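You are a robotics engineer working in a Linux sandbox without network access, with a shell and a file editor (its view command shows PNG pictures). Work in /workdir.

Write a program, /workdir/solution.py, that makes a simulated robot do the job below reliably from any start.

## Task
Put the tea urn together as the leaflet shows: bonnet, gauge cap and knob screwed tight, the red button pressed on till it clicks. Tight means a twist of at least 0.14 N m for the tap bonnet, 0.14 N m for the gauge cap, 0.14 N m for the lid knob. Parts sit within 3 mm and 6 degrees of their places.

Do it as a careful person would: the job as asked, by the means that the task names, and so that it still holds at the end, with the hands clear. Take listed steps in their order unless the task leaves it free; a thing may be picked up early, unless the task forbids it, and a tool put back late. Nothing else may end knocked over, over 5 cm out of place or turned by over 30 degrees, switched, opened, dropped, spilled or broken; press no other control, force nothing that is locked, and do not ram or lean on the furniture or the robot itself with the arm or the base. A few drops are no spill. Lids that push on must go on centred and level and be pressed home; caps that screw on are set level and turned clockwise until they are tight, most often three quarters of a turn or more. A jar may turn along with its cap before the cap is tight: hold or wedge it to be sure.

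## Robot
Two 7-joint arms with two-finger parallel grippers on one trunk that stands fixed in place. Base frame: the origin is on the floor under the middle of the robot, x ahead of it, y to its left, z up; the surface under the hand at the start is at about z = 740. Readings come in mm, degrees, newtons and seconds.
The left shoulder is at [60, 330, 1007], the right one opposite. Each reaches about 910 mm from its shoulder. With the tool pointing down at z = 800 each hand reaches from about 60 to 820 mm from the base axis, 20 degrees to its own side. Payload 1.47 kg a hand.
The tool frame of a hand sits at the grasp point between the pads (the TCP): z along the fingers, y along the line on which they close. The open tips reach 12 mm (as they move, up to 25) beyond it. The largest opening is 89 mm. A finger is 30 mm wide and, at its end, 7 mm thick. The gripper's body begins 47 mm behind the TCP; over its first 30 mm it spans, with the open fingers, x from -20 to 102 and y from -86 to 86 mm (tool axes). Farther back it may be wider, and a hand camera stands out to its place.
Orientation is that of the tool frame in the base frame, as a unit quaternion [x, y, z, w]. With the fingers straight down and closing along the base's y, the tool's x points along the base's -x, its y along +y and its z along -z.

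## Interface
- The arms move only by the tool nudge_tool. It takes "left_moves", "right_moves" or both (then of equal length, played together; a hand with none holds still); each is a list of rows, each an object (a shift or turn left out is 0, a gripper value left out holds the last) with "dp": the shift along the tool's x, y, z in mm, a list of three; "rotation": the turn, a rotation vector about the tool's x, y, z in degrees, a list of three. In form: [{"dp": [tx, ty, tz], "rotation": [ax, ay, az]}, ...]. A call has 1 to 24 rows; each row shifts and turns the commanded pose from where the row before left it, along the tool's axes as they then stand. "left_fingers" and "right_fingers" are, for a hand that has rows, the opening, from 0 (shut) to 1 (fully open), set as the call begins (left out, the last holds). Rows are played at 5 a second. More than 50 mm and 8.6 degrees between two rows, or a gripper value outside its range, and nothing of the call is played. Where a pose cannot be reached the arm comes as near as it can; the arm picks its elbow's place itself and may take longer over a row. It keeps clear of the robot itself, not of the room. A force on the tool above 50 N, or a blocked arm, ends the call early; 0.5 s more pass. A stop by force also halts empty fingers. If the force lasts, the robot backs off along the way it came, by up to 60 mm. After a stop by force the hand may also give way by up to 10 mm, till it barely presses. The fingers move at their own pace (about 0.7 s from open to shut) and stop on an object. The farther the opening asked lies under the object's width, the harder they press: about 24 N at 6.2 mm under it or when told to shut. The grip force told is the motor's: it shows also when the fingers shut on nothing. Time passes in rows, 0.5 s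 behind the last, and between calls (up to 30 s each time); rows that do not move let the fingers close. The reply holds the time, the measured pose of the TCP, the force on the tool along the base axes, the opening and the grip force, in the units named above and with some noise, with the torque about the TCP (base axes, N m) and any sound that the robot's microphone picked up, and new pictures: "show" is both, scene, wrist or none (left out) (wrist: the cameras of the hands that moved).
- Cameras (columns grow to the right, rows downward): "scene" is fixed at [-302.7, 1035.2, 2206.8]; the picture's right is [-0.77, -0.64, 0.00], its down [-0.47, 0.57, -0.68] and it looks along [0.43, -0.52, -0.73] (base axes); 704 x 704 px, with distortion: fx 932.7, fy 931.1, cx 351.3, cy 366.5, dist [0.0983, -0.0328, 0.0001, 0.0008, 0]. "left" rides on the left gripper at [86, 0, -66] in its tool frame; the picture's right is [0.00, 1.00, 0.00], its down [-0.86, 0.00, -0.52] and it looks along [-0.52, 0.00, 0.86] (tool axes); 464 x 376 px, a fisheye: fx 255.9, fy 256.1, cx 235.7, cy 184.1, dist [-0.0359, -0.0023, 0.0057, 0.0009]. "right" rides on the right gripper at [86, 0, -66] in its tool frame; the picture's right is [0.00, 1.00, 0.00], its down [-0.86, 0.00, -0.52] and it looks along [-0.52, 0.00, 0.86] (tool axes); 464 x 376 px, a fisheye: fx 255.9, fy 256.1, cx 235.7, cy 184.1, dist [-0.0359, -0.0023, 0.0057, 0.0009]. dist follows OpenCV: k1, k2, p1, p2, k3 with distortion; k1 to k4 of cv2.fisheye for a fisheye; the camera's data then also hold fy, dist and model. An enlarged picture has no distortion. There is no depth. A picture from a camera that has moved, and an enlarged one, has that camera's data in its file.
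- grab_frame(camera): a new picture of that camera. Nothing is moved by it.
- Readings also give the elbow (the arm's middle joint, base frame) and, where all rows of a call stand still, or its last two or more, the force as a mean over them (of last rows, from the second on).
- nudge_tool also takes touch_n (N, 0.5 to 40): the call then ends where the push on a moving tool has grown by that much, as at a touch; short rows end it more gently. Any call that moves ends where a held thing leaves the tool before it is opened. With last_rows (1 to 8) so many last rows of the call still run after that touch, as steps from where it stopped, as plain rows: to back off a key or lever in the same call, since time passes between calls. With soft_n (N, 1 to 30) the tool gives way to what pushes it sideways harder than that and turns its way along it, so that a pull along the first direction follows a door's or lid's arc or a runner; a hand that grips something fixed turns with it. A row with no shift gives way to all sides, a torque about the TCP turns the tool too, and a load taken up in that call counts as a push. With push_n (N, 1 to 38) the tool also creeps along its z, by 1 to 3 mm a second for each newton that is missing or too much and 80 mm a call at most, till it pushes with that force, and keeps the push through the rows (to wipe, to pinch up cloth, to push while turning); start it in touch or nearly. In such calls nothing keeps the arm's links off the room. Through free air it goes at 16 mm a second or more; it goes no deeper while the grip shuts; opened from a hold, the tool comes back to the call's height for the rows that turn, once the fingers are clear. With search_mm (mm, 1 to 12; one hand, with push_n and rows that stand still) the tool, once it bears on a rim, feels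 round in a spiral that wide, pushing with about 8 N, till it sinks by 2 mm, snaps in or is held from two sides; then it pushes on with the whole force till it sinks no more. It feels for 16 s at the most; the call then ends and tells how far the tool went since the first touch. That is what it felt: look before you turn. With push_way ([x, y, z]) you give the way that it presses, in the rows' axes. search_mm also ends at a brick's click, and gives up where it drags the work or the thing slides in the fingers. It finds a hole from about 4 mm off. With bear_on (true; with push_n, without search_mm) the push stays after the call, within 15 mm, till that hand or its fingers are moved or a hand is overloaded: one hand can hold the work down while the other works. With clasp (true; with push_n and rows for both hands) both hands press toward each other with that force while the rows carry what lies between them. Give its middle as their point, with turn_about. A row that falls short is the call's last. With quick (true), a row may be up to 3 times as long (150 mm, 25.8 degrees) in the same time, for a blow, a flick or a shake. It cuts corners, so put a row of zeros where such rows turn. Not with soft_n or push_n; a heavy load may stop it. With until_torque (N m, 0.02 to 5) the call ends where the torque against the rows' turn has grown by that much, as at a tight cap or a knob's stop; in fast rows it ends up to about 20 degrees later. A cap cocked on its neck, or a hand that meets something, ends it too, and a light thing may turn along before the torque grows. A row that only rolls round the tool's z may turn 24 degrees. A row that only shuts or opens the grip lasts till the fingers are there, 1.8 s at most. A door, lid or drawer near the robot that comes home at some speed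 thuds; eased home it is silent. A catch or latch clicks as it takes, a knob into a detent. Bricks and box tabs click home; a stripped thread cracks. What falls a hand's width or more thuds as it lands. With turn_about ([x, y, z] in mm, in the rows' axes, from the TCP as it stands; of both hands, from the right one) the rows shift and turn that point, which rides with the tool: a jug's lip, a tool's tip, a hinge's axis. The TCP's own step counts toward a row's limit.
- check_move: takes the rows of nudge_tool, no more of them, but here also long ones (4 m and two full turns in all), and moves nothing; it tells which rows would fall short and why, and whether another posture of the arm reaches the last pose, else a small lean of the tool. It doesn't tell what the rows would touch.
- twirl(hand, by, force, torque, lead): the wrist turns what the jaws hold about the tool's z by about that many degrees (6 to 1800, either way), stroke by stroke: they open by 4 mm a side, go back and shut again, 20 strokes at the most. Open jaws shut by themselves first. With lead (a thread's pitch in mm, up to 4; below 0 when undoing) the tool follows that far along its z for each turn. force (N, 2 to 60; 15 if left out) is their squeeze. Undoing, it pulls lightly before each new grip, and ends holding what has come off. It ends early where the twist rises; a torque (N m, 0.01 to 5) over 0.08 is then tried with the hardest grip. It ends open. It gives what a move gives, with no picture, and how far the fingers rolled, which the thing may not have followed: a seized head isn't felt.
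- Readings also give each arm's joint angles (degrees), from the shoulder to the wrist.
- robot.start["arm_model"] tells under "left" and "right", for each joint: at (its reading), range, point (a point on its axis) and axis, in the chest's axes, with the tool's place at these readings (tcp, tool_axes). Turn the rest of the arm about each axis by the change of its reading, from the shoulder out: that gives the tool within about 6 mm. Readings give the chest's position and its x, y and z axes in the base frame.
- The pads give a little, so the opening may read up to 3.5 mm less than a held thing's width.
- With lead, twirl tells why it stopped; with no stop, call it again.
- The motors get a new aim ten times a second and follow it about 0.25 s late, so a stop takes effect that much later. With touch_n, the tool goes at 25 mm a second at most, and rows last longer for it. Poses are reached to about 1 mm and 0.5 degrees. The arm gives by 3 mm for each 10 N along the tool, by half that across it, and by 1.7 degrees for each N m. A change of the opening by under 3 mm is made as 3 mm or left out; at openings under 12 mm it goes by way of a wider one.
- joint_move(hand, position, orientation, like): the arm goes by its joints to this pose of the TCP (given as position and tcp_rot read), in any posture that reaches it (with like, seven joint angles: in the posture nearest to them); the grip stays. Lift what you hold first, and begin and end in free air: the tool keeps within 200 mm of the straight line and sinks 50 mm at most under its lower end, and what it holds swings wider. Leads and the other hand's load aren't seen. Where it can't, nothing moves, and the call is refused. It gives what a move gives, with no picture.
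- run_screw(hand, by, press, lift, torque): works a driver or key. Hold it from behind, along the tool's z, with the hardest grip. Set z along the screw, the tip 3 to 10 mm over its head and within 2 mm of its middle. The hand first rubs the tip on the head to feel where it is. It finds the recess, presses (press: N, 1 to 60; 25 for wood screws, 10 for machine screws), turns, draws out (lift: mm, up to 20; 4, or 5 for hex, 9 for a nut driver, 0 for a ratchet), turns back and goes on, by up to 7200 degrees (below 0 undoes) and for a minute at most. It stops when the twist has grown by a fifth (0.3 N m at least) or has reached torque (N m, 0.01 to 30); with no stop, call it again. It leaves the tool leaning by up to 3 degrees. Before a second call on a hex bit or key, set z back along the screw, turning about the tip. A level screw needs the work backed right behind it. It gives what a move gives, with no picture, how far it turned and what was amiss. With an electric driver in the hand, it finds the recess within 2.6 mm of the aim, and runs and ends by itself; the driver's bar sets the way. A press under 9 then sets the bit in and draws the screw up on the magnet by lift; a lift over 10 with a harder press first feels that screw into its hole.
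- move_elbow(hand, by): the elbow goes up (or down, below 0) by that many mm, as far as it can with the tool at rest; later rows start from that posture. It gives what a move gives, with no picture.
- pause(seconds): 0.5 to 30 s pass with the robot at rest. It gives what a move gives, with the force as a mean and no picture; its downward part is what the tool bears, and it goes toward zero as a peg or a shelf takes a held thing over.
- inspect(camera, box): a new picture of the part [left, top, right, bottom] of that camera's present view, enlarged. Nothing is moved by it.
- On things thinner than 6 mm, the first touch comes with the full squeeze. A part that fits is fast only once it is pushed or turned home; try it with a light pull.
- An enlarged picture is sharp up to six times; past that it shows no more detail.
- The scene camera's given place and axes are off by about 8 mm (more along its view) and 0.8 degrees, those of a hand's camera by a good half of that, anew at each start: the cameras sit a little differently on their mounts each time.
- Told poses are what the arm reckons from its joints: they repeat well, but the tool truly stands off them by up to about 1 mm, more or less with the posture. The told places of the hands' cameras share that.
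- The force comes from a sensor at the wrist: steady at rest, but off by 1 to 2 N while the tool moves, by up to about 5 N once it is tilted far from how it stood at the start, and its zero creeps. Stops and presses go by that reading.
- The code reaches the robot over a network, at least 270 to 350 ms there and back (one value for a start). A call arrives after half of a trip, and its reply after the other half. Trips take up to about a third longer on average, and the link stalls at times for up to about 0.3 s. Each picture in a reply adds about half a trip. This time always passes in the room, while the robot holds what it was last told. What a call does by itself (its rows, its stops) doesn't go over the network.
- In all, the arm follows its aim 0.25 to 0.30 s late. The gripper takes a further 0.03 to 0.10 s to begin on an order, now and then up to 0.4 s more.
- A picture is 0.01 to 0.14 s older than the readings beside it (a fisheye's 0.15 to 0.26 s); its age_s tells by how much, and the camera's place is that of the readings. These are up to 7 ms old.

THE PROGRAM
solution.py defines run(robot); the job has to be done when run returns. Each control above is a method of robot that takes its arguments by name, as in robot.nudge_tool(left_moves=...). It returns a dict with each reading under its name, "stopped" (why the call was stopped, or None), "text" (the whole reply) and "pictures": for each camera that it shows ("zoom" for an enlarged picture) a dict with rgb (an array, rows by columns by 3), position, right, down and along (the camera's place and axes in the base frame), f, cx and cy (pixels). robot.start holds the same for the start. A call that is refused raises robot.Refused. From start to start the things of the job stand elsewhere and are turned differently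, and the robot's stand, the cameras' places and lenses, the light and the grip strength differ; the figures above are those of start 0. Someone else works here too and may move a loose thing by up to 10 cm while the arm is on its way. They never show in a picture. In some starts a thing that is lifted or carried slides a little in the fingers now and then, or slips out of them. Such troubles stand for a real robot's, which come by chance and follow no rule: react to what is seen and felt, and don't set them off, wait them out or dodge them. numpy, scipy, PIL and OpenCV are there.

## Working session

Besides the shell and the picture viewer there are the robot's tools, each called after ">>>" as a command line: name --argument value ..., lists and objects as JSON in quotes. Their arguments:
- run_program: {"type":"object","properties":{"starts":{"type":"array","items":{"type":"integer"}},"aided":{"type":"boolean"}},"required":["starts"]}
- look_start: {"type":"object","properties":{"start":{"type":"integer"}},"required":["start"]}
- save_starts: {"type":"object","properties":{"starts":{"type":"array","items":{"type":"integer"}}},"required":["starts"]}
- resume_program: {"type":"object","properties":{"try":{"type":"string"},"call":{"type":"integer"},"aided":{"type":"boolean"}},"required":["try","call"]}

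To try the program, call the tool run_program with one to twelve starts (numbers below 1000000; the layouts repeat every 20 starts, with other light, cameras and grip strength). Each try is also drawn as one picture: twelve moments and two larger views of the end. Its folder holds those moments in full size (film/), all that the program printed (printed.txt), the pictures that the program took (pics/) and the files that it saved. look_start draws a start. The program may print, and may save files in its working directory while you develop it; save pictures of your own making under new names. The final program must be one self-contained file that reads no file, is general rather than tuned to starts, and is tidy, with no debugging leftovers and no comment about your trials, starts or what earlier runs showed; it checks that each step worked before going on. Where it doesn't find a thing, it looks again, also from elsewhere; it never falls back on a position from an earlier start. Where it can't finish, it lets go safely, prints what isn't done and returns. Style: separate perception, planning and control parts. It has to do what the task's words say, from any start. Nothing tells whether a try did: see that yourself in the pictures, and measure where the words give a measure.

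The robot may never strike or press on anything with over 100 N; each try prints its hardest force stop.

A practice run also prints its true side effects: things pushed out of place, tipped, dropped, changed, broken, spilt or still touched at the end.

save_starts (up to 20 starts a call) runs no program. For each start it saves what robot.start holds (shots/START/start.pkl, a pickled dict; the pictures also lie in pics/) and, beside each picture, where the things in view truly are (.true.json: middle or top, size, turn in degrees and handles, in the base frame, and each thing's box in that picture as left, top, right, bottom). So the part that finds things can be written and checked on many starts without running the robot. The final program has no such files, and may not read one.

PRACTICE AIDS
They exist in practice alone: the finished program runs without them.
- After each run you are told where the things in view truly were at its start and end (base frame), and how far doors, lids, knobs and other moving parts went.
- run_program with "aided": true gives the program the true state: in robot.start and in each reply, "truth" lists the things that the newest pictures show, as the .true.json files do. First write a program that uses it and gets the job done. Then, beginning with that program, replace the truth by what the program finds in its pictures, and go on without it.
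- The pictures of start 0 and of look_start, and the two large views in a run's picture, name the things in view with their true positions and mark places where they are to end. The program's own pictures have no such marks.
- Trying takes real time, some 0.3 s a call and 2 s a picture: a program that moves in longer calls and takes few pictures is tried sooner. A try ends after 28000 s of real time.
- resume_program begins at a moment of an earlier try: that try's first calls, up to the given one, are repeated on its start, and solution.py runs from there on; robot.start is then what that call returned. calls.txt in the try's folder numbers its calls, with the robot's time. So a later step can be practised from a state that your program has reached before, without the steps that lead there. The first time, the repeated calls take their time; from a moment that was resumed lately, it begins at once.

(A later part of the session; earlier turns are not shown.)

```bash
cd /workdir && cat src/40_control.py src/45_grip.py src/50_job.py
```

```text
# ======================================================================================
# Control: one hand with its camera
# ======================================================================================

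class Trouble(Exception):
    """A step did not work out; the text says what was seen or felt."""


class Hand:
    """Moves one arm and keeps its latest readings."""

    def __init__(self, robot, side):
        self.robot, self.side, self.arm = robot, side, Arm(robot.start, side)
        self.read(robot.start)
        self.aim = self.pose
        self.mount = np.eye(4)
        self.lens = View(robot.start["pictures"][side], self.pose, self.mount)
        self.camera = inverse(self.pose) @ self.lens.told

    def read(self, reply):
        def reading(name):
            return np.array(reply[f"{self.side}_{name}"], float)

        self.pose = shift(*reading("position"))
        self.pose[:3, :3] = Rotation.from_quat(reading("tcp_rot")).as_matrix()
        self.force, self.moment, self.joints = reading("contact_force"), reading("moment"), reading("joint angles")
        self.gap, self.squeeze = float(reading("finger_gap")), float(reading("finger_force"))
        self.stopped, self.text = reply["stopped"], reply["text"]

    def call(self, control, **arguments):
        try:
            return getattr(self.robot, control)(**arguments)
        except self.robot.Refused as refusal:
            raise Trouble(f"the robot refused {control}: {refusal}") from refusal

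    def play(self, poses, opening=None, **options):
        """Goes through the poses, a row each. Tells whether something stopped it."""
        if opening is not None:
            options[f"{self.side}_fingers"] = float(np.clip(opening / FULL_OPENING, 0, 1))
        for first in range(0, len(poses), 24):
            path = [self.aim, *poses[first:first + 24]]
            steps = [inverse(before) @ after for before, after in zip(path, path[1:])]
            rows = [{"dp": place_of(step).tolist(), "rotation": rotation_of(step).tolist()} for step in steps]
            self.read(self.call("nudge_tool", **{f"{self.side}_moves": rows}, **options))
            self.aim = path[-1]
            if self.stopped:
                between = [blend(*pair, share) for pair in zip(path, path[1:]) for share in np.linspace(0, 1, 11)]
                self.aim = min(between, key=lambda pose: mismatch(pose, self.pose))
            if mismatch(self.aim, self.pose) > 1.8 + 0.4 * norm(self.force):
                self.aim = self.pose
            if self.stopped:
                return True
        return False

    def glide(self, poses, opening=None, **options):
        """Goes through poses at which nothing should be in the way."""
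        if self.play(poses, opening, **options):
            raise Trouble(f"the {self.side} hand was stopped: {self.stopped}")

    def move(self, target, step=45.0, opening=None):
        """Goes straight through free air."""
        for _ in range(3):
            self.glide(line(self.aim, target, step), opening)
            if mismatch(target, self.aim) < 0.1:
                return
        raise Trouble(f"the {self.side} hand can't reach its pose")

    def feel(self, target, force=3.0, step=1.0):
        """Creeps towards a pose. Tells whether it touched something on the way."""
        return self.play(line(self.aim, target, step), touch_n=force)

    def swing(self, target, joints):
        self.read(self.call("joint_move", hand=self.side, position=place_of(target).tolist(), like=joints.tolist(),
                            orientation=Rotation.from_matrix(target[:3, :3]).as_quat().tolist()))
        self.aim = self.pose if self.stopped else target
        if self.stopped:
            raise Trouble(f"the {self.side} arm was stopped: {self.stopped}")

    def set_fingers(self, opening):
        self.play([self.aim], opening)

    def twist(self, axis):
        """The torque that works against a clockwise turn about the upright through this point."""
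        return float((self.moment + np.cross((place_of(self.pose) - axis) / 1000, self.force))[2])

    def rest(self, seconds=0.5):
        self.read(self.call("pause", seconds=seconds))

    def frame(self):
        return self.view(self.call("grab_frame", camera=self.side), self.side)

    def close_up(self, points, margin=8):
        """An enlarged picture around these points."""
        pixels = self.lens.pixels(apply(inverse(self.pose @ self.camera @ self.mount), points))
        size = np.array(self.lens.rgb.shape[1::-1])
        low, high = np.clip(pixels.min(axis=0), 0, size), np.clip(pixels.max(axis=0), 0, size)
        half = np.clip((high - low).max() / 2 + margin, 58, size.min() / 2 - 1)
        middle = np.clip((low + high) / 2, half, size - half)
        box = [float(value) for value in (*(middle - half), *(middle + half))]
        return self.view(self.call("inspect", camera=self.side, box=box), "zoom")

    def view(self, reply, name):
        if f"{self.side}_position" in reply:
            self.read(reply)
        return View(reply["pictures"][name], self.pose, self.mount, [(hand_shape(self.gap), self.pose)])

    def travel(self, room, goal, load=None, opening=None):
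        """Goes up, across at a safe height and down again to the goal."""
        route = plan_route(self.arm, room, self.aim, goal, self.body(load))
        if route is None:
            raise Trouble(f"the {self.side} hand has no free way")
        for index, (pose, joints) in enumerate(route):
            if joints is None:
                self.move(pose, opening=opening if index == len(route) - 1 else None)
            else:
                self.swing(pose, joints)
        if opening is not None and abs(self.gap - opening) > 3:
            self.set_fingers(opening)

    def body(self, load=None):
        """Points all over the hand and what it holds, in the tool frame."""
        skin = hand_shape(self.gap).skin(20)
        return skin if load is None else np.vstack([skin, load])


class Grip:
    """A hand that holds a part, and what it can do with it."""

    LEAD = 2.0     # mm for each turn of a thread
    PRESS = 1.4    # mm by which the hand aims lower than it can go, to bear on the part
    TIGHT = 0.21   # N m, with a margin over what is asked

    def __init__(self, hand, room, part, held):
        self.hand, self.room, self.part, self.held = hand, room, part, held

    @property
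    def pose(self):
        return self.hand.pose @ self.held

    @property
    def foot(self):
        return self.pose[2, 3] - TABLE

    def tool_for(self, pose):
        return pose @ inverse(self.held)

    def pass_gate(self, facing, point, fulcrum, end):
        """Lowers the part through a gate to this height. Where it meets an edge, it tries beside it."""
        part, hand, level = self.part, self.hand, point[2] - TABLE
        for peck in PECKS:
            aim = point + apply(turn(z=facing), (*peck, 0))
            heights = descent(level + 3, end, (level, part.rest))
            path = [self.tool_for(foot_pose(facing, aim, height, fulcrum)) for height in heights]
            touched = hand.play(line(hand.aim, path[0], 4) + path[1:], touch_n=3.0)
            log('   gate', level, peck, touched, place_of(inverse(self.room.urn) @ self.pose), hand.force)
            if self.foot < level - min(4.0, (level - part.rest) / 2):
                return aim
            hand.move(shift(z=level + 3 - self.foot) @ hand.aim)
        raise Trouble(f"the {part.name} doesn't go down: it meets something {self.foot - 3:.0f} mm above the table")

    def lower(self, facing, points):
        """Lowers the part through all its gates, which lie at these points, until it rests."""
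        part, last = self.part, None
        ends = [gate.level + 3 for gate in part.gates[1:]] + [part.rest - (0 if part.drop else 6)]
        for point, end in zip(points, ends):
            last = self.pass_gate(facing, point, last if last is not None and last[2] - point[2] > 60 else None, end)

    def slide_home(self):
        """Slides the pan along its rails to their end."""
        hand, way = self.hand, self.room.urn[:3, 0]
        hand.feel(shift(*(14 * way + 0.5 * UP)) @ hand.aim, 3.0)
        log('   slid', place_of(inverse(self.room.urn) @ self.pose), hand.force)
        hand.move(shift(*(-1.0 * way)) @ hand.aim)

    def press(self, force):
        """Presses the part down. Tells whether that made it snap in."""
        hand, start = self.hand, self.hand.aim
        hand.feel(shift(z=-3 - force / 3) @ start, force, 0.5)
        log('   pressed', self.foot, hand.force, 'snap' in hand.text)
        heard = any(sound in hand.text for sound in ("snap", "click"))
        hand.play([hand.pose])
        return heard

    def screw(self):
        """Turns the part clockwise, stroke by stroke, until it is tight."""
        hand, part = self.hand, self.part
        axis, base = place_of(self.pose), hand.aim
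        first, last = plan_stroke(hand.arm, self.room, part, base, axis)
        log('   window', first, last)
        loose = 360 * (part.thread - 1.3) / self.LEAD if tilt_of(base) > 175 else 0.0
        angle, sunk, turned = 0.0, 0.0, 0.0

        def tool(at, depth):
            return shift(z=-depth) @ about(axis, turn(z=at)) @ base

        while turned < 2000:
            start, height, idle = angle, hand.pose[2, 3], hand.twist(axis)

            def helix(angles):
                return [tool(at, sunk + self.PRESS + self.LEAD * (start - at) / 360) for at in angles]

            for _ in range(4):
                brisk = np.clip(start - loose + turned, last, angle)
                stopped = hand.play(helix([*spaced(angle, brisk, 18)[1:], *spaced(brisk, last, 8.4)[1:]]),
                                    until_torque=0.13, quick=bool(brisk < angle))
                angle = min(spaced(angle, last, 0.5), key=lambda at: mismatch(tool(at, sunk), hand.aim))
                log('   stroke', stopped, angle, turned + start - angle, 'z', hand.pose[2, 3] - height, 'tw %.3f %.3f' % (idle, hand.twist(axis)), hand.force)
                for _ in range(5 if stopped or hand.twist(axis) - idle > 0.1 else 0):
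                    angle -= 3
                    hand.play(helix([angle + 1.5, angle]))
                    log('   step', angle, 'tw %.3f' % (hand.twist(axis) - idle), hand.force)
                    if hand.twist(axis) - idle > self.TIGHT:
                        hand.play([hand.pose])
                        return
                if angle < last + 5:
                    break
            turned += start - angle
            sunk = min(sunk + height - hand.pose[2, 3], part.thread)
            hand.glide([tool(at, sunk) for at in (angle, *spaced(angle, first, 24))], part.width + 9, quick=True)
            angle = first
            hand.set_fingers(0)
            log('   regrip', hand.gap, 'sunk %.2f' % sunk, hand.force)
            if abs(hand.gap - part.width) > 3:
                raise Trouble(f"the fingers closed to {hand.gap} mm on the {part.name}")
        raise Trouble(f"the {part.name} doesn't get tight")


# ======================================================================================
# The job
# ======================================================================================

# Where a hand looks the table over from: how far ahead, how far to its own side, and its yaw.
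OVERVIEW = np.array([(325, 205, 0), (440, 120, 90), (620, 120, 90), (685, 300, 180), (620, 520, 270), (415, 520, 270)])
DETOURS = np.array([(0, 0, 0), (-35, -35, 20), (-20, 45, 35)])
# Where it looks at the urn from to learn how its camera sits: how far ahead of the urn, and its yaw.
AROUND_URN = [(-90, 0), (-20, 0), (0, 90), (0, 180)]


class Job:
    """Finds the urn and its parts, and fits one part after the other."""

    def __init__(self, robot):
        self.hands = {side: Hand(robot, side) for side in ("right", "left")}
        self.arms = {side: hand.arm for side, hand in self.hands.items()}
        self.hand = self.hands["right"]
        self.room = Room()
        self.urns = {}
        self.detours = itertools.cycle(DETOURS)
        for side, arm in self.arms.items():
            self.room.fixtures[side] = Shape([Tube(75, 0, 340)]), shift(*arm.shoulder[:2], TABLE)

    def raise_hands(self):
        for hand in self.hands.values():
            hand.move(shift(z=max(0.0, TABLE + 390 - hand.aim[2, 3])) @ hand.aim)

    def park(self, hand):
        hand.travel(self.room, shift(290, 520 * hand.arm.sign, 1110) @ attitude(90 * hand.arm.sign))

    def call_on(self, side):
        """The hand of this side, with the other one out of its way."""
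        for hand in self.hands.values():
            if hand.side != side:
                self.park(hand)
        self.hand = self.hands[side]
        return self.hand

    def look_from(self, place, yaw):
        self.hand.travel(self.room, shift(*place) @ attitude(yaw * self.hand.arm.sign))
        self.hand.rest()
        return self.hand.frame()

    def find_urn(self, overview):
        """Finds the urn and, from it, how the camera of the working hand sits."""
        urn, score = find_rim(overview, (250, -350), (850, 350), 4.0) if self.room.urn is None else (self.room.urn, 1.0)
        log('rim', place_of(urn), score)
        if score < 0.33:
            raise Trouble("the urn is not to be seen")
        views = [self.look_from(apply(urn, (ahead, ahead / 3, 345)), yaw) for ahead, yaw in AROUND_URN]
        mount, urn, support = calibrate(views, urn)
        log('cal', place_of(mount), rotation_of(mount), place_of(urn), yaw_of(urn), support)
        if support < 0.5:
            raise Trouble("the urn's edges don't show clearly")
        self.hand.mount, self.urns[self.hand.side] = mount, urn
        self.room.urn = urn if self.room.urn is None else blend(self.room.urn, urn, 0.5)

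    def survey(self):
        """Looks the table over with both hands, each time from other places, and notes what stands where."""
        room, views, spots = self.room, [], OVERVIEW + next(self.detours)
        for side in sorted(self.hands, key=lambda side: side != self.hand.side):
            hand = self.call_on(side)
            overview = [self.look_from((x, y * hand.arm.sign, TABLE + 330), yaw) for x, y, yaw in spots]
            if side not in self.urns:
                self.find_urn(overview)
            for view in overview:
                view.pose = view.told @ hand.mount
                view.blockers += [(URN, room.urn)] + [(part.shape, room.site(part)) for part in room.fitted]
            views += overview
        chart = Chart(views, (100, -760), (940, 720), 1.5)
        found = find_parts(chart, [part for part in PARTS if part not in room.fitted])
        log('found', ' | '.join('%s %.2f %.0f %.0f' % (p.name.split()[-1], s, *q[:2, 3]) for p, (q, s) in found.items()))
        room.loose = {part: pose for part, (pose, score) in found.items() if score > 0.22}
        if GAUGE_TUBE in room.loose:
            room.fixtures["holder"] = HOLDER, room.loose[GAUGE_TUBE] @ shift(z=-GAUGE_TUBE.stands)
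        room.clutter = chart.clutter(room.things())
```

```bash
cd /workdir && cat src_old2/50_job.py && cat exp/dev.py && cat exp/m3.py exp/s1.py tools/dev.sh tools/mock.py tools/sub.py tools/lg.sh tools/plantest.py tools/surv.py /tmp/pt.sh
```

```text
# ======================================================================================
# The job
# ======================================================================================

class Job:
    def __init__(self, robot):
        self.hands = {side: Hand(robot, side) for side in ("left", "right")}
        self.arms = {side: hand.arm for side, hand in self.hands.items()}
        self.room = Room()
        for side, arm in self.arms.items():
            self.room.fixtures[side] = Shape([Tube(75, 0, 340)]), shift(*arm.shoulder[:2], TABLE)

    def park(self, hand):
        hand.travel(self.room, shift(290, 520 * hand.arm.sign, 1110) @ attitude(90 * hand.arm.sign))

    def call_on(self, side):
        """The hand of this side, with the other one out of its way."""
        for hand in self.hands.values():
            if hand.side != side:
                self.park(hand)
        return self.hands[side]

    def calibrate(self, hand):
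        views = []
        for ahead, yaw in (-90, 0), (-20, 0), (0, 90), (0, 180):
            pose = self.room.urn @ shift(ahead, ahead / 3, 345) @ attitude(yaw * hand.arm.sign)
            hand.travel(self.room, pose)
            views.append(hand.frame())
        hand.mount, self.room.urn, support = calibrate(views, self.room.urn)
        log('cal', place_of(hand.mount), rotation_of(hand.mount), place_of(self.room.urn), yaw_of(self.room.urn), support)

    def locate(self, hand, part):
        view = hand.frame()
        pose, support = refine([view], part.shape, true_pose(part), (2, 2, 0, 0, 0, 3 * part.oblong))
        return pose

    def pick(self, part):
        for _ in range(3):
            plan = plan_part(self.arms, self.room, part)[0]
            log('plan', part.name, plan.side, 'pitch %.0f' % (180 - tilt_of(plan.grasp)), 'yaw %.0f -> %.0f' % (wrap(yaw_of(plan.grasp) + 180), wrap(yaw_of(plan.release) + 180)), plan.cost)
            hand = self.call_on(plan.side)
            hand.travel(self.room, shift(z=look_height(part)) @ plan.grasp, opening=opening_for(part))
            expected, seen = self.room.loose[part], self.locate(hand, part)
            seen = seen @ turn(z=180 * round(wrap(yaw_of(expected) - yaw_of(seen)) / 180) if part.oblong else yaw_of(expected) - yaw_of(seen))
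            self.room.loose[part] = seen
            if mismatch(expected, seen) < 12:
                break
        grasp = seen @ inverse(expected) @ plan.grasp
        above = shift(z=part.height - part.floor + 10) @ grasp
        if hand.play(line(hand.aim, above, 5) + line(above, grasp, 4), touch_n=4.0):
            raise Trouble(f"the fingers met something beside the {part.name}")
        hand.set_fingers(0)
        log('   gap', hand.gap, hand.force)
        if not -4 < hand.gap - part.width < 2:
            raise Trouble(f"the fingers closed to {hand.gap} mm on the {part.name}")
        held = inverse(hand.pose) @ grasp @ inverse(plan.in_part)
        held[1, 3] = inverse(plan.in_part)[1, 3]
        del self.room.loose[part]
        return Grip(hand, self.room, part, held), plan

    def line_up(self, grip, facing):
        """Holds the part over its site and looks at both. Gives the points where it will meet its gates."""
        hand, part, urn = grip.hand, grip.part, self.room.urn
        hover = grip.tool_for(shift(*(place_of(self.room.site(part)) + part.hover)) @ turn(z=facing))
        away = unit((place_of(hover @ grip.held) - apply(hover, CAMERA_PLACE)) * (1, 1, 0))
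        hover = shift(*(part.aside * away)) @ hover
        hand.travel(self.room, shift(*part.entry) @ hover, apply(grip.held, part.skin))
        if part.oblong:
            hand.move(hover, 20)
        gates = [(gate, urn @ shift(*gate.place)) for gate in part.gates]
        edges = [apply(pose, gate.shape.outline(UP * 500)[:, :3]) for gate, pose in gates]
        view = hand.close_up(np.vstack([apply(grip.pose, part.skin), *edges]))
        pivot = apply(inverse(grip.held), (0, 0, 15))
        pose, support = refine([view], part.shape, grip.pose, (0.7, 0.3, 1.5, 0.7, 1, 1.0 * part.oblong + 1.0 * (pivot[1] ** 2 > 100)), pivot)
        grip.held = inverse(hand.pose) @ pose
        view.blockers += [(part.shape, pose), (URN, urn)] + [(other.shape, self.room.site(other)) for other in self.room.fitted if other.site != part.gates[0].place]
        points = []
        for gate, expected in gates:
            seen, support = refine([view], gate.shape, expected, (1.5, 1.5, 0, 0, 0, 0))
            points.append(apply(urn, (*part.site[:2], gate.level)) + place_of(seen) - place_of(expected))
        return points

    def fit(self, part):
        grip, plan = self.pick(part)
        hand, site = grip.hand, self.room.site(part)
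        facing = yaw_of(site if part.oblong else plan.release @ grip.held)
        points = self.line_up(grip, facing)
        if part is DRIP_PAN:
            points[0] -= 8 * site[:3, 0]
        over = grip.tool_for(foot_pose(facing, points[0], site[2, 3] - TABLE + part.hover[2]))
        hand.move(over, 20)
        hand.move(grip.tool_for(foot_pose(facing, points[0], min(grip.foot, part.gates[0].level + 8))), 15)
        grip.lower(facing, points)
        if part is DRIP_PAN:
            grip.slide_home()
        if part is TAP_BUTTON:
            grip.press(16)
        if part is URN_LID:
            grip.press(8)
        if part.thread:
            grip.screw()
        hand.set_fingers(part.width + 8)
        hand.move(shift(z=over[2, 3] - hand.aim[2, 3]) @ hand.aim, 15)
        view = hand.close_up(apply(site, part.skin))
        view.blockers += self.room.things()
        log('TRUTH', place_of(inverse(self.room.urn) @ true_pose(part)), TR[0].truth[part.name]['foot_top_z'], TR[0].truth[part.name]['tilt'])
        refine([view], part.shape, site, (1.5, 1.5, 3, 0, 0, 2 * part.oblong))
        self.room.fitted.append(part)
        if part.oblong:
            hand.move(shift(*(part.hover * (1, 1, 0) + part.entry)) @ hand.aim, 20)


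# ---------------- development wrapper (never part of the final file) ----------------
import pickle, base64, time, os, traceback
np.set_printoptions(precision=2, suppress=True, linewidth=170)
LOG = open('log.txt', 'w')
def log(*a): print(*a, file=LOG, flush=True)
class Tracer:
    def __init__(s, robot, start=None, n=0):
        s.robot, s.Refused, s.n, s.truth = robot, robot.Refused, n, {}
        s.start = dict(robot.start)
        if start:
            for k in ('arm_model', 'pictures'): s.start[k] = start[k]
            s.first = start
        else: s.first = robot.start
        s.note(robot.start)
    def note(s, r):
        t = r.get('truth') or []
        for x in (t['things'] if isinstance(t, dict) else t): s.truth[x['name']] = x
    def __getattr__(s, name):
        def f(**k):
            s.n += 1
            try: r = getattr(s.robot, name)(**k)
            except s.robot.Refused as e:
                log('#%d' % s.n, name, 'REFUSED', e); raise
            s.note(r)
            side = k.get('hand') or k.get('camera') or ('left' if 'left_moves' in k else 'right' if 'right_moves' in k else getattr(s, 'side', 'left'))
            s.side = side if side != 'scene' else s.side
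            if name in ('inspect', 'grab_frame', 'check_move'): log('#%d' % s.n, name, side, r['text'][:300] if name == 'check_move' else '')
            else:
                g = lambda q: np.array(r[side + '_' + q])
                o = {a: (np.round(b, 2).tolist() if not isinstance(b, (str, bool)) else b) for a, b in k.items() if not a.endswith('_moves') and a not in ('position', 'orientation', 'like', 'hand')}
                snd = [x for x in r['text'].replace('\n', ' ').split('. ') if any(w in x.lower() for w in ('sound', 'click', 'thud', 'crack', 'microphone', 'felt', 'short'))]
                R = Rotation.from_quat(g('tcp_rot')).as_matrix()
                log('#%d %.0fs' % (s.n, r['clock']), name[:5], side[0], len(k.get(side + '_moves', [])), o or '', 'p', g('position'), 'yaw %.1f' % wrap(yaw_of(R) + 180), 'f', g('contact_force'), 'm', g('moment'), 'gap', g('finger_gap'), g('finger_force'), ('STOP ' + str(r['stopped'])[8:].replace('the commanded pose now lies on the row', '').replace('the force on the tool changed by as much as was asked', 'touch')[:90]) if r['stopped'] else '')
                odd = [x for x in r['text'].split('\n') if not x.startswith(('left', 'right', 'chest', 'clock', 'stopped'))]
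                if odd: log('    TEXT', odd)
            return r
        return f
TR = [None]
def draw(view, shape, pose, tag):
    k = 1.5; im = cv2.resize(np.sqrt(view.rgb[:, :, ::-1] * 255.).astype(np.uint8), None, fx=k, fy=k)
    for u in view.project(apply(pose, view.edge_points(shape, pose)[:, :3])): cv2.circle(im, tuple((((u + .5) * k - .5) * 16).astype(int)), 14, (0, 0, 255), -1, 16, 4)
    cv2.imwrite('fit_%03d_%s.jpg' % (TR[0].n, tag), im)
_refine = refine; _count = [0]
def refine(views, shape, pose, spread, *a, **k):
    out, sup = _refine(views, shape, pose, spread, *a, **k); d = inverse(pose) @ out; _count[0] += 1
    log('   fit', _count[0], 'at', place_of(out), 'd', place_of(d), rotation_of(d), 'sup %.2f' % sup)
    if len(views) <= 2:
        draw(views[0], shape, out, str(_count[0]))
        pickle.dump(([dict(v.__dict__, image=None, rgb=None, blockers=[p for _, p in v.blockers]) for v in views], pose, out, spread), open('fit_%03d_%d.pkl' % (TR[0].n, _count[0]), 'wb'))
    return out, sup
def snapshot(job, tag):
    named = lambda d: {p.name: v for p, v in d.items()}
    first = {'arm_model': TR[0].first['arm_model'], 'pictures': {k: dict(v, rgb=np.zeros((376, 464, 3), np.uint8)) for k, v in TR[0].first['pictures'].items() if k != 'scene'}}
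    st = dict(n=TR[0].n, start=first, urn=job.room.urn, loose=named(job.room.loose), fitted=[p.name for p in job.room.fitted], truth=TR[0].truth,
              hands={k: (h.mount, h.camera) for k, h in job.hands.items()}, fixtures={k: v[1] for k, v in job.room.fixtures.items()}, clutter=(job.room.clutter.gaps[::4, ::4].clip(-999, 999).astype(np.int16), job.room.clutter.corner, 4 * job.room.clutter.step))
    import zlib; open('state_%03d_%s.b64' % (TR[0].n, tag.replace(' ', '_')), 'wb').write(base64.b64encode(zlib.compress(pickle.dumps(st))))
    log('=== state', TR[0].n, tag, 'cpu %.0f' % time.process_time())
def restore(robot):
    import zlib; st = pickle.loads(zlib.decompress(base64.b64decode(STATE)))
    TR[0] = Tracer(robot, st['start'], st['n']); TR[0].truth = {**st['truth'], **TR[0].truth}
    job = Job(TR[0]); by = {p.name: p for p in PARTS}
    job.room.urn = st['urn']; job.room.loose = {by[k]: v for k, v in st['loose'].items()}; job.room.fitted = [by[k] for k in st['fitted']]
    job.room.clutter = Ground(*st['clutter']) if 'clutter' in st else Ground(np.full((2, 2), 500), (0, 0), 1)
    if 'holder' in st.get('fixtures', {}): job.room.fixtures['holder'] = HOLDER, st['fixtures']['holder']
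    job.urns = {k: job.room.urn for k in job.hands}
    for k, h in job.hands.items(): h.mount, h.camera = st['hands'][k]; h.camera[:3, 3] = CAMERA_PLACE
    return job
def true_pose(part):
    t = TR[0].truth[part.name]; return shift(*t['centre'][:2], 740 + part.stands) @ turn(z=t['yaw'] + 90)
def peek(job, point, half=60, tag=''):
    c = TR[0].first['pictures'].get('scene') or SCENE
    if c is None: return
    X = np.array([(np.array(point) - c['position']) @ np.array(c[k]) for k in ('right', 'down', 'along')]); u = X[:2] / X[2]; u = u * (1 + c['dist'][0] * (u @ u)) * c['f'] + [c['cx'], c['cy']]
    h = half * c['f'] / X[2]; u = np.clip(u, h, 704 - h)
    TR[0].inspect(camera='scene', box=[float(a) for a in (*(u - h), *(u + h))])

SCENE = None
def run(robot):
    job = restore(robot)
    for part in PARTS:
        if part in job.room.fitted or part.name in SKIP: continue
        snapshot(job, part.name)
        try: job.fit(part)
        except Exception:
            log(traceback.format_exc()); break
        if part.name == LAST: break
    snapshot(job, 'end')

def run(robot):
    TR[0] = Tracer(robot); job = Job(TR[0])
    try:
        job.raise_hands(); job.survey(); job.park(job.hand)
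        snapshot(job, 'end')
    except Exception:
        log(traceback.format_exc()); print('FAILED')
#!/bin/bash
# dev.sh main.py [state.b64]
cd /workdir; cat src/[0-9]*.py exp/dev.py > solution.py
[ -n "$2" ] && echo "STATE='$(cat $2)'" >> solution.py
cat $1 >> solution.py; python3 -m py_compile solution.py; date
"""dry run of solution.py with a kinematic fake robot: mock.py START"""
import sys,os,time; sys.path.insert(0,'/workdir/tools')
from common import *
import runpy
from scipy.spatial.transform import Rotation as Ro
S=int(sys.argv[1]); os.makedirs(f'/tmp/mock{S}',exist_ok=True); os.chdir(f'/tmp/mock{S}')
for f in glob.glob('*'): os.remove(f)
G={'__name__':'sol'}; exec(compile(open('/workdir/solution.py').read(),'/workdir/solution.py','exec'),G)
class Robot:
    class Refused(Exception): pass
    def __init__(s):
        s.start=pickle.load(open(f'/workdir/shots/{S}/start.pkl','rb')); T={}
        for c in ('scene','left','right'):
            for t in json.load(open(f'/workdir/shots/{S}/pics/000_{c}.true.json'))['things']: T[t['name']]=t
        s.start['truth']=list(T.values()); s.r=dict(s.start); s.P={}; s.C={}; s.t=0
        for k in ('left','right'):
            P=G['shift'](*s.r[k+'_position']); P[:3,:3]=Ro.from_quat(s.r[k+'_tcp_rot']).as_matrix(); s.P[k]=P
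            s.C[k]=np.linalg.inv(P)@G['View'](s.start['pictures'][k],P,np.eye(4)).told
    def reply(s,**k):
        for h,P in s.P.items(): s.r[h+'_position']=P[:3,3].round(1); s.r[h+'_tcp_rot']=Ro.from_matrix(P[:3,:3]).as_quat().round(3)
        return dict(s.r,clock=s.t,**k)
    def nudge_tool(s,**k):
        for h in s.P:
            rows=k.get(h+'_moves',[]); assert len(rows)<=24
            for r in rows:
                q=3 if k.get("quick") else 1; assert np.linalg.norm(r["dp"])<=50*q and np.linalg.norm(r["rotation"])<=8.6*q,r
                s.P[h]=s.P[h]@G['nudge']([*r['dp'],*r['rotation']]); s.t+=.2
            if h+'_fingers' in k: s.r[h+'_finger_gap']=k[h+'_fingers']*88.8 or max(1.9,s.r[h+'_finger_gap']-20)
        s.t+=.9; return s.reply()
    def joint_move(s,hand,position,orientation,like):
        s.P[hand]=G['shift'](*position); s.P[hand][:3,:3]=Ro.from_quat(orientation).as_matrix(); s.t+=4; return s.reply()
    def pause(s,seconds): return s.reply()
    def pic(s,c):
        if c=='scene': return s.start['pictures'][c]
        C=s.P[c]@s.C[c]; return dict(s.start['pictures'][c],rgb=np.full((376,464,3),90,np.uint8),position=C[:3,3],right=C[:3,0],down=C[:3,1],along=C[:3,2])
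    def grab_frame(s,camera): return s.reply(pictures={camera:s.pic(camera)})
    def inspect(s,camera,box): return s.reply(pictures={'zoom':s.pic(camera)})
R=Robot(); G['run'](R); print('mock done',R.t,'cpu',time.process_time())
def sub(f,a,b):
    import glob
    f=glob.glob(f'/workdir/src/{f}*')[0] if not f.startswith('/') else f
    s=open(f).read(); assert s.count(a)==1,(f,a,s.count(a)); open(f,'w').write(s.replace(a,b))
def cut(f,a,b,new):
    """replace from marker a up to (not including) marker b"""
    import glob
    f=glob.glob(f'/workdir/src/{f}*')[0] if not f.startswith('/') else f
    s=open(f).read(); assert s.count(a)==1,(f,a,s.count(a)); i=s.index(a); j=len(s) if b is None else s.index(b,i+1); open(f,'w').write(s[:i]+new+s[j:])
#!/bin/bash
# lg.sh run [from to]: short log
d=$(ls -d /workdir/runs/$1* | head -1)
if [ -z "$2" ]; then grep -vE '^#[0-9]+ [0-9]+s .*[0-9] *$|^#[0-9]+ (inspect|grab)|^   cam' $d/log.txt | cut -c1-210 | tr -s ' '
else awk -v a=$2 -v b=$3 '/^#[0-9]+/{n=substr($1,2)+0} n>=a&&n<=b' $d/log.txt | cut -c1-230 | tr -s ' '; fi
exec(open('/workdir/tools/surv.py').read())
def build(s,jit=None):
    st=pickle.load(open(f'/workdir/shots/{s}/start.pkl','rb')); T=truth(s)
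    arms={k:Arm(st,k) for k in ('left','right')}; room=Room([(PLATFORM,shift(z=740))]+[(ARM_BASE,shift(*a.shoulder[:2],740)) for a in arms.values()],shift(*(np.array(T['tea urn']['centre'][:2])+[50,18]),740))
    X,Y=np.meshgrid(np.arange(100,1000,5.),np.arange(-800,800,5.)); P=np.dstack([X,Y,0*X+745])-place_of(room.urn)*(1,1,0)
    room.clutter=Ground(np.minimum(Block((195,400),(58,525),(0,1e4)).distance(P),Block((-150,250),(-1000,-560),(0,1e4)).distance(P)),(100,-800),5.)
    for p in PARTS:
        if p.name in T: t=T[p.name]; room.loose[p]=shift(*t['centre'][:2],740+p.stands)@turn(z=t['yaw']+90)
    room.holder=room.loose[GAUGE_TUBE]@shift(z=-5); room.brink=Ground(-Block((-265,420),(-1200,560),(-1e4,1e4)).distance(P),(100,-800),5.)
    return arms,room
if __name__=='__main__':
  for s in map(int,sys.argv[1:]):
    arms,room=build(s); out=[];t0=time.time()
    for p in PARTS:
        if p not in room.loose: out.append(p.name.split()[-1][:4]+':?'); room.fitted.append(p); continue
        pl=plan_part(arms,room,p)
        out.append(p.name.split()[-1][:4]+':'+('NONE%s'%place_of(room.loose[p])[:2] if not pl else '%s%.0f/%.0f%s%s'%(pl[0].side[0],180-tilt_of(pl[0].grasp),pl[0].risk,'' if pl[0].spot is None else 'RELAY%.0f,%.0f'%tuple(pl[0].spot[:2,3]),'w%d'%np.subtract(*plan_stroke(arms[pl[0].side],room,p,shift(z=p.thread)@pl[0].release,place_of(room.site(p)))) if p.thread and pl[0].spot is None else '')))
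        del room.loose[p]; room.fitted.append(p)
    print(s,room.urn[:2,3],' '.join(out),'%.0fs'%(time.time()-t0),flush=True)
exec(open('/workdir/tools/off.py').read())
CAMR=np.array([[0,1,0],[-.857,0,-.515],[-.515,0,.857]]).T; CAMR=Rotation.from_matrix(CAMR).as_matrix()
def truth(s):
    T={}
    for c in ('scene','left','right'):
        for t in json.load(open(f'/workdir/shots/{s%20}/pics/000_{c}.true.json'))['things']: T[t['name']]=t
    return T
def loadview(f,gap=88.8):
    c=load(f); C=shift(*c['position']); C[:3,:3]=Rotation.from_matrix(np.stack([c[k] for k in ('right','down','along')],1)).as_matrix()
    M=shift(*CAMERA_PLACE); M[:3,:3]=CAMR; tool=C@inverse(M)
    v=View(c,tool,np.eye(4),[(hand_shape(gap),tool)]); v.file=f; return v
def runviews(d):
    return {s:[loadview(f[:-5]) for f in sorted(glob.glob(f'{d}/pics/*_{s}.json'))[1:9]] for s in ('left','right')}
import zlib,base64
def state(d): return pickle.loads(zlib.decompress(base64.b64decode(open(sorted(glob.glob(d+'/state_*'))[0]).read())))
def surveyed(d,n=6):
    st=state(d); V=[]
    for side in ('right','left'):
        for f in sorted(glob.glob(f'{d}/pics/*_{side}.json'))[1:1+n]:
            v=loadview(f[:-5]); v.pose=v.told@st['hands'][side][0]; v.blockers.append((URN,st['urn'])); V.append(v)
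    return st,V
cd /workdir; python3 tools/plantest.py 0 1 2 3 4 5 6 7 8 9 > /tmp/o1 2>&1 & python3 tools/plantest.py 10 11 12 13 14 15 16 17 18 19 > /tmp/o2 2>&1; wait; cat /tmp/o1 /tmp/o2
```

View /workdir/start0/pics/000_scene.png

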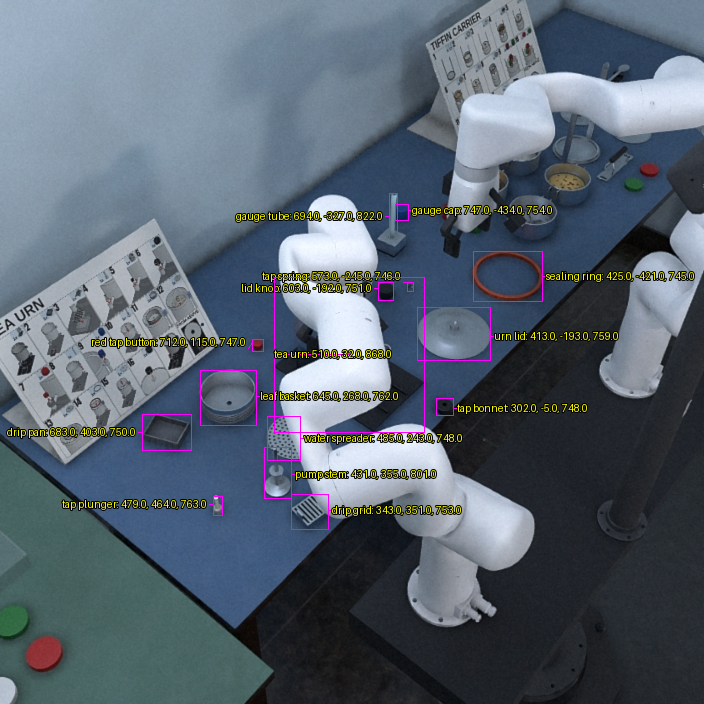

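```bash
cd /workdir && ls runs && tools/lg.sh 015 | cut -c1-200 | tail -n 130
```

```text
002_start1
003_start0
004_start12
005_start12
006_start12
007_start12
008_start0
008_start12
009_start12
010_start12
011_start12
012_start12
013_start12
014_start12
015_start12
016_start1
016_start2
016_start3
016_start4
017_start1
017_start10
017_start11
017_start3
017_start4
017_start5
017_start6
017_start7
017_start8
017_start9
018_start0
018_start12
=== state 119 pump stem cpu 0
plan pump stem left pitch 0 yaw -160 -> 140 6.454490538577411
 fit 1 at [299.45 454.35 740. ] d [ 0.2 -0.77 0. ] [0. 0. 0.] sup 0.88
 gap 8.8 [0. 0.3 0.3]
 fit 2 at [ 458.32 -48.7 1013.32] d [1.21 0.44 0.62] [ 0.05 -0.54 -0. ] sup 0.93
 fit 3 at [458.69 -50.99 740. ] d [-1.01 -1.14 0. ] [0. 0. 0.] sup 0.99
#135 237s nudge l 3 {'touch_n': 3.0} p [459.7 -50.9 975.2] yaw 140.2 f [0. 0.5 1. ] m [-0.08 0. -0.01] gap 8.8 28.3 STOP in row 3 (left hand): touch; 's line, as far along as the tool got
 gate 251.0 (0, 0) True [ 0.72 -1.37 110.53] [0. 0.5 1. ]
TRUTH [ 1.3 -0.16 0. ] [850.0, 972.0] 0
 fit 4 at [458.93 -50.78 848.57] d [-0.78 -0.93 -1.43] [0. 0. 0.] sup 0.89
=== state 138 leaf basket cpu 2
plan leaf basket left pitch 0 yaw 161 -> 140 7.347187855939342
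 fit 5 at [556.27 151.99 740. ] d [-0.36 -1.19 0. ] [0. 0. 0.] sup 0.60
 gap 5.2 [0. 0.4 0.3]
 fit 6 at [ 400.24 -40.75 1030.04] d [ 0.19 -0.07 0.11] [-0.21 -0.18 -0.03] sup 0.88
 fit 7 at [459.66 -50.99 850. ] d [-0.04 -1.14 0. ] [0. 0. 0.] sup 1.00
 gate 232.0 (0, 0) False [ 0.07 -1.42 180.07] [-0.2 0.7 -0.6]
TRUTH [ 1.3 -0.16 0. ] [905.0, 950.0] 0
 fit 8 at [459.64 -50.99 905.64] d [-0.07 -1.15 0.64] [0. 0. 0.] sup 0.88
=== state 153 white filter disc cpu 3
plan white filter disc left pitch 0 yaw 165 -> 140 7.921206508049719
 fit 9 at [377.94 297.1 740. ] d [-0.14 -0.89 0. ] [0. 0. 0.] sup 0.85
 gap 18.0 [0.1 0.2 0.6]
 fit 10 at [ 416.52 -14.84 1030.9 ] d [1.01 0.36 0.8 ] [ 0.21 -0.22 -0. ] sup 0.86
 fit 11 at [459.46 -51.28 850. ] d [-0.25 -1.43 0. ] [0. 0. 0.] sup 1.00
#166 300s nudge l 7 {'touch_n': 3.0} p [460.8 -51.8 950.6] yaw 140.3 f [0.1 0.5 0.8] m [-0.07 0.01 -0.01] gap 18.0 27.9 STOP in row 5 (left hand): touch; 's line, as far along as the tool got
 gate 232.0 (0, 0) True [ 0.33 -1.65 169.29] [0.1 0.5 0.8]
TRUTH [ 1.29 -1.16 0. ] [909.0, 941.0] 0
 fit 12 at [459.54 -51.66 908.22] d [-0.17 -1.82 0.22] [0. 0. 0.] sup 0.90
=== state 169 water spreader cpu 5
plan water spreader left pitch 0 yaw 138 -> 140 4.486803975463591
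 fit 13 at [336.68 136.56 740. ] d [-0.31 -0.45 0. ] [ 0. 0. -0.] sup 0.82
 gap 17.6 [0.3 0.1 0.2]
 fit 14 at [ 412.85 -11.95 1030.26] d [0.53 0.59 0.27] [ 0.29 -0. 0. ] sup 0.93
 fit 15 at [459.31 -51.51 850. ] d [-0.4 -1.67 0. ] [0. 0. 0.] sup 0.90
#181 331s nudge l 22 {'touch_n': 3.0} p [459.8 -51.5 980.5] yaw 140.1 f [0.3 0.1 0.4] m [-0.07 0. 0. ] gap 17.6 27.9 STOP in row 22 (left hand): touch; 's line, as far along as the tool got
 gate 232.0 (0, 0) True [ -0.32 -1.98 210.26] [0.3 0.1 0.4]
TRUTH [ 1.29 -1.16 0. ] [950.0, 966.0] 0
 fit 16 at [459.26 -51.53 950.09] d [-0.45 -1.68 0.09] [0. 0. 0.] sup 0.93
=== state 184 sealing ring cpu 6
plan sealing ring right pitch 0 yaw 151 -> -140 4.175301554279743
 fit 17 at [ 340.52 -546.99 740. ] d [1.02 0.46 0. ] [0. 0. 0.] sup 0.85
 gap 8.4 [-0.3 -0.3 -0.1]
 fit 18 at [ 459.96 -50.2 1035.16] d [-0.37 0.17 0.55] [ 0.09 -0.23 0.25] sup 0.76
 fit 19 at [459.4 -51.01 740. ] d [-0.31 -1.16 0. ] [0. 0. 0.] sup 0.98
 gate 251.0 (0, 0) False [ -0.11 -1.03 247.52] [-0.2 -0.1 -0.3]
TRUTH [-0.7 0.85 0. ] [973.0, 983.0] 0
 fit 20 at [458.76 -50.09 973.38] d [-0.94 -0.24 1.38] [0. 0. 0.] sup 0.69
=== state 201 urn lid cpu 8
plan urn lid right pitch 0 yaw -168 -> -140 4.162139897283044
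 fit 21 at [ 436.55 -279.95 740. ] d [-0.43 0.14 0. ] [ 0. 0. -0.] sup 0.71
 gap 20.0 [-0.2 0.1 0.2]
 fit 22 at [ 432.96 -72.9 1030.12] d [0.87 0.26 0.02] [ 0.08 -0.53 0. ] sup 0.86
 fit 23 at [458.83 -51.5 740. ] d [-0.88 -1.65 0. ] [0. 0. 0.] sup 0.85
#213 395s nudge r 18 {'touch_n': 3.0} p [ 460.3 -50. 1026.4] yaw -139.8 f [-0.2 0. -0.1] m [ 0.04 0.02 -0.03] gap 20.0 28.4 STOP in row 17 (right hand): touch; 's line, as far along as the tool got
 gate 251.0 (0, 0) True [ -0.32 -1.14 242.81] [-0.2 0. -0.1]
#214 399s nudge r 12 {'touch_n': 8} p [ 460.3 -50. 1026.4] yaw -139.8 f [-0.3 0. 0.3] m [ 0.06 -0.04 0. ] gap 20.0 28.1 STOP in row 12 (right hand): touch; 's line, as far along as the tool got
 pressed 242.808565621085 [-0.3 0. 0.3] False
TRUTH [ 0.3 -0.16 0. ] [983.0, 1022.0] 0
 fit 24 at [459.1 -51.44 982.55] d [-0.61 -1.59 0.55] [0. 0. 0.] sup 0.83
=== state 218 lid knob cpu 10
plan lid knob right pitch 0 yaw 154 -> -140 4.238784356735017
 fit 25 at [ 610.42 -498.42 740. ] d [ 0.57 -0.44 0. ] [0. 0. 0.] sup 0.89
 gap 35.2 [-0.4 -0.1 -0.2]
 fit 26 at [ 459.69 -49.94 1040.62] d [0.29 0.29 0.22] [0.25 0.07 0. ] sup 0.87
 fit 27 at [458.85 -51.27 982. ] d [-0.85 -1.42 0. ] [0. 0. 0.] sup 0.90
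#230 428s nudge r 13 {'touch_n': 3.0} p [ 459.4 -50.8 1045.5] yaw -139.9 f [0.1 0.2 0.2] m [0. 0. 0.01] gap 35.2 27.9 STOP in row 13 (right hand): touch; 's line, as far along as the tool got
 gate 281.0 (0, 0) True [ -0.44 -1.44 276.31] [0.1 0.2 0.2]
 window 155 -170
 stroke False -170.0 170.0 z -0.599999999999909 tw 0.010 0.050 [-1.2 0.4 3.5]
 regrip 34.8 sunk 0.60 [-0.2 0. 0.1]
 stroke False -170.0 495.0 z -1.099999999999909 tw 0.010 0.040 [-1. -0.8 5.2]
 regrip 35.2 sunk 1.70 [-0.1 0. 0.3]
 stroke False -170.0 820.0 z -1.0 tw 0.010 0.050 [-1.3 -1.2 4.8]
 regrip 35.6 sunk 2.70 [-0.5 -0.4 0.2]
 stroke False -170.0 1145.0 z -1.199999999999818 tw 0.010 0.030 [-0.6 1.3 2.8]
 regrip 36.0 sunk 3.90 [ 0.1 -0.3 0. ]
 stroke False -170.0 1470.0 z -0.7000000000000455 tw 0.010 0.010 [ 0.2 -0.3 0. ]
 regrip 36.0 sunk 4.60 [-0.8 0.1 -0.1]
#248 491s nudge r 24 {'until_torque': 0.13, 'quick': False} p [ 459.1 -51.6 1040.4] yaw -14.7 f [-0.3 -0.1 0.3] m [ 0.06 -0.03 -0.08] gap 36.0 28.5 STOP in row 5 (right hand): the torque grew by the a
 stroke True 125.0 1500.0 z 0.10000000000013642 tw 0.009 -0.080 [-0.3 -0.1 0.3]
 step 122.0 tw 0.050 [-0.4 0.6 0. ]
 step 119.0 tw 0.120 [-0.2 2.3 -0.3]
 step 116.0 tw 0.120 [-0.3 2.2 0.1]
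 step 113.0 tw 0.090 [-0.8 2.7 -0.2]
 step 110.0 tw 0.080 [-0.4 2.7 0.1]
#255 506s nudge r 10 {'until_torque': 0.13, 'quick': False} p [ 460. -51.4 1040.1] yaw 64.8 f [-0.6 0.1 0.4] m [-0.03 0. -0.01] gap 35.6 27.7 STOP in row 9 (right hand): the torque grew by the amount 
 stroke True -155.5 1780.5 z -0.20000000000004547 tw 0.009 -0.010 [-0.6 0.1 0.4]
 step -158.5 tw 0.171 [-1.6 -0.2 3.3]
 step -161.5 tw 0.160 [-1.1 -0.6 3.7]
 step -164.5 tw 0.150 [-1.6 -0.1 3.7]
 step -167.5 tw 0.121 [-0.8 0.6 4. ]
 step -170.5 tw 0.091 [-1.7 -0.3 4.2]
 regrip 35.2 sunk 5.10 [-0.7 0.1 0.2]
#263 520s nudge r 24 {'until_torque': 0.13, 'quick': False} p [ 459.1 -50.8 1040.8] yaw -14.5 f [-1.3 -0.7 0.6] m [ 0.05 -0.05 -0.06] gap 35.2 27.7 STOP in row 5 (right hand): the torque grew by the a
 stroke True 126.5 1824.0 z 0.0 tw 0.020 -0.059 [-1.3 -0.7 0.6]
 step 123.5 tw 0.020 [-0.1 -0.1 0.2]
 step 120.5 tw 0.119 [0.1 1.8 3.3]
 step 117.5 tw 0.150 [-0.5 1.6 3.7]
 step 114.5 tw 0.130 [-0.3 1.4 3.6]
 step 111.5 tw 0.079 [-0.6 1.5 4. ]
#269 529s nudge r 24 {'until_torque': 0.13, 'quick': False} p [ 458.9 -51.1 1040.7] yaw -53.2 f [-1. 0. 1.4] m [ 0.02 0.02 -0.05] gap 34.8 27.9 STOP in row 5 (right hand): the torque grew by the amoun
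 stroke True 87.5 1863.0 z -0.09999999999990905 tw 0.020 -0.050 [-1. 0. 1.4]
 step 84.5 tw 0.060 [ 0. 0.5 -0.1]
 step 81.5 tw 0.178 [1.2 2.6 2.4]
 step 78.5 tw 0.138 [1.3 2.2 1.9]
 step 75.5 tw 0.157 [2.2 3. 2.3]
 step 72.5 tw 0.051 [-1.5 0.9 5.1]
 stroke False -170.0 2120.5 z -0.20000000000004547 tw 0.020 0.230 [-0.7 -0.2 5. ]
 step -173.0 tw 0.130 [-0.6 0.2 4.4]
 step -176.0 tw 0.150 [-0.2 0. 4.4]
 step -179.0 tw 0.150 [-0.2 0. 4.9]
 step -182.0 tw 0.159 [-1.7 0.3 7.3]
 step -185.0 tw 0.171 [0.2 1.4 6.8]
 regrip 35.6 sunk 4.70 [-0.2 -0.2 -0.1]
Traceback (most recent call last):
 File "solution.py", line 1267, in run
 try: job.fit(part)
 ~~~~~~~^^^^^^
 File "solution.py", line 1173, in fit
 grip.screw()
 ~~~~~~~~~~^^
 File "solution.py", line 1070, in screw
 raise Trouble(f"the {part.name} doesn't get tight")
<run_path>.Trouble: the lid knob doesn't get tight

=== state 283 end cpu 12
```

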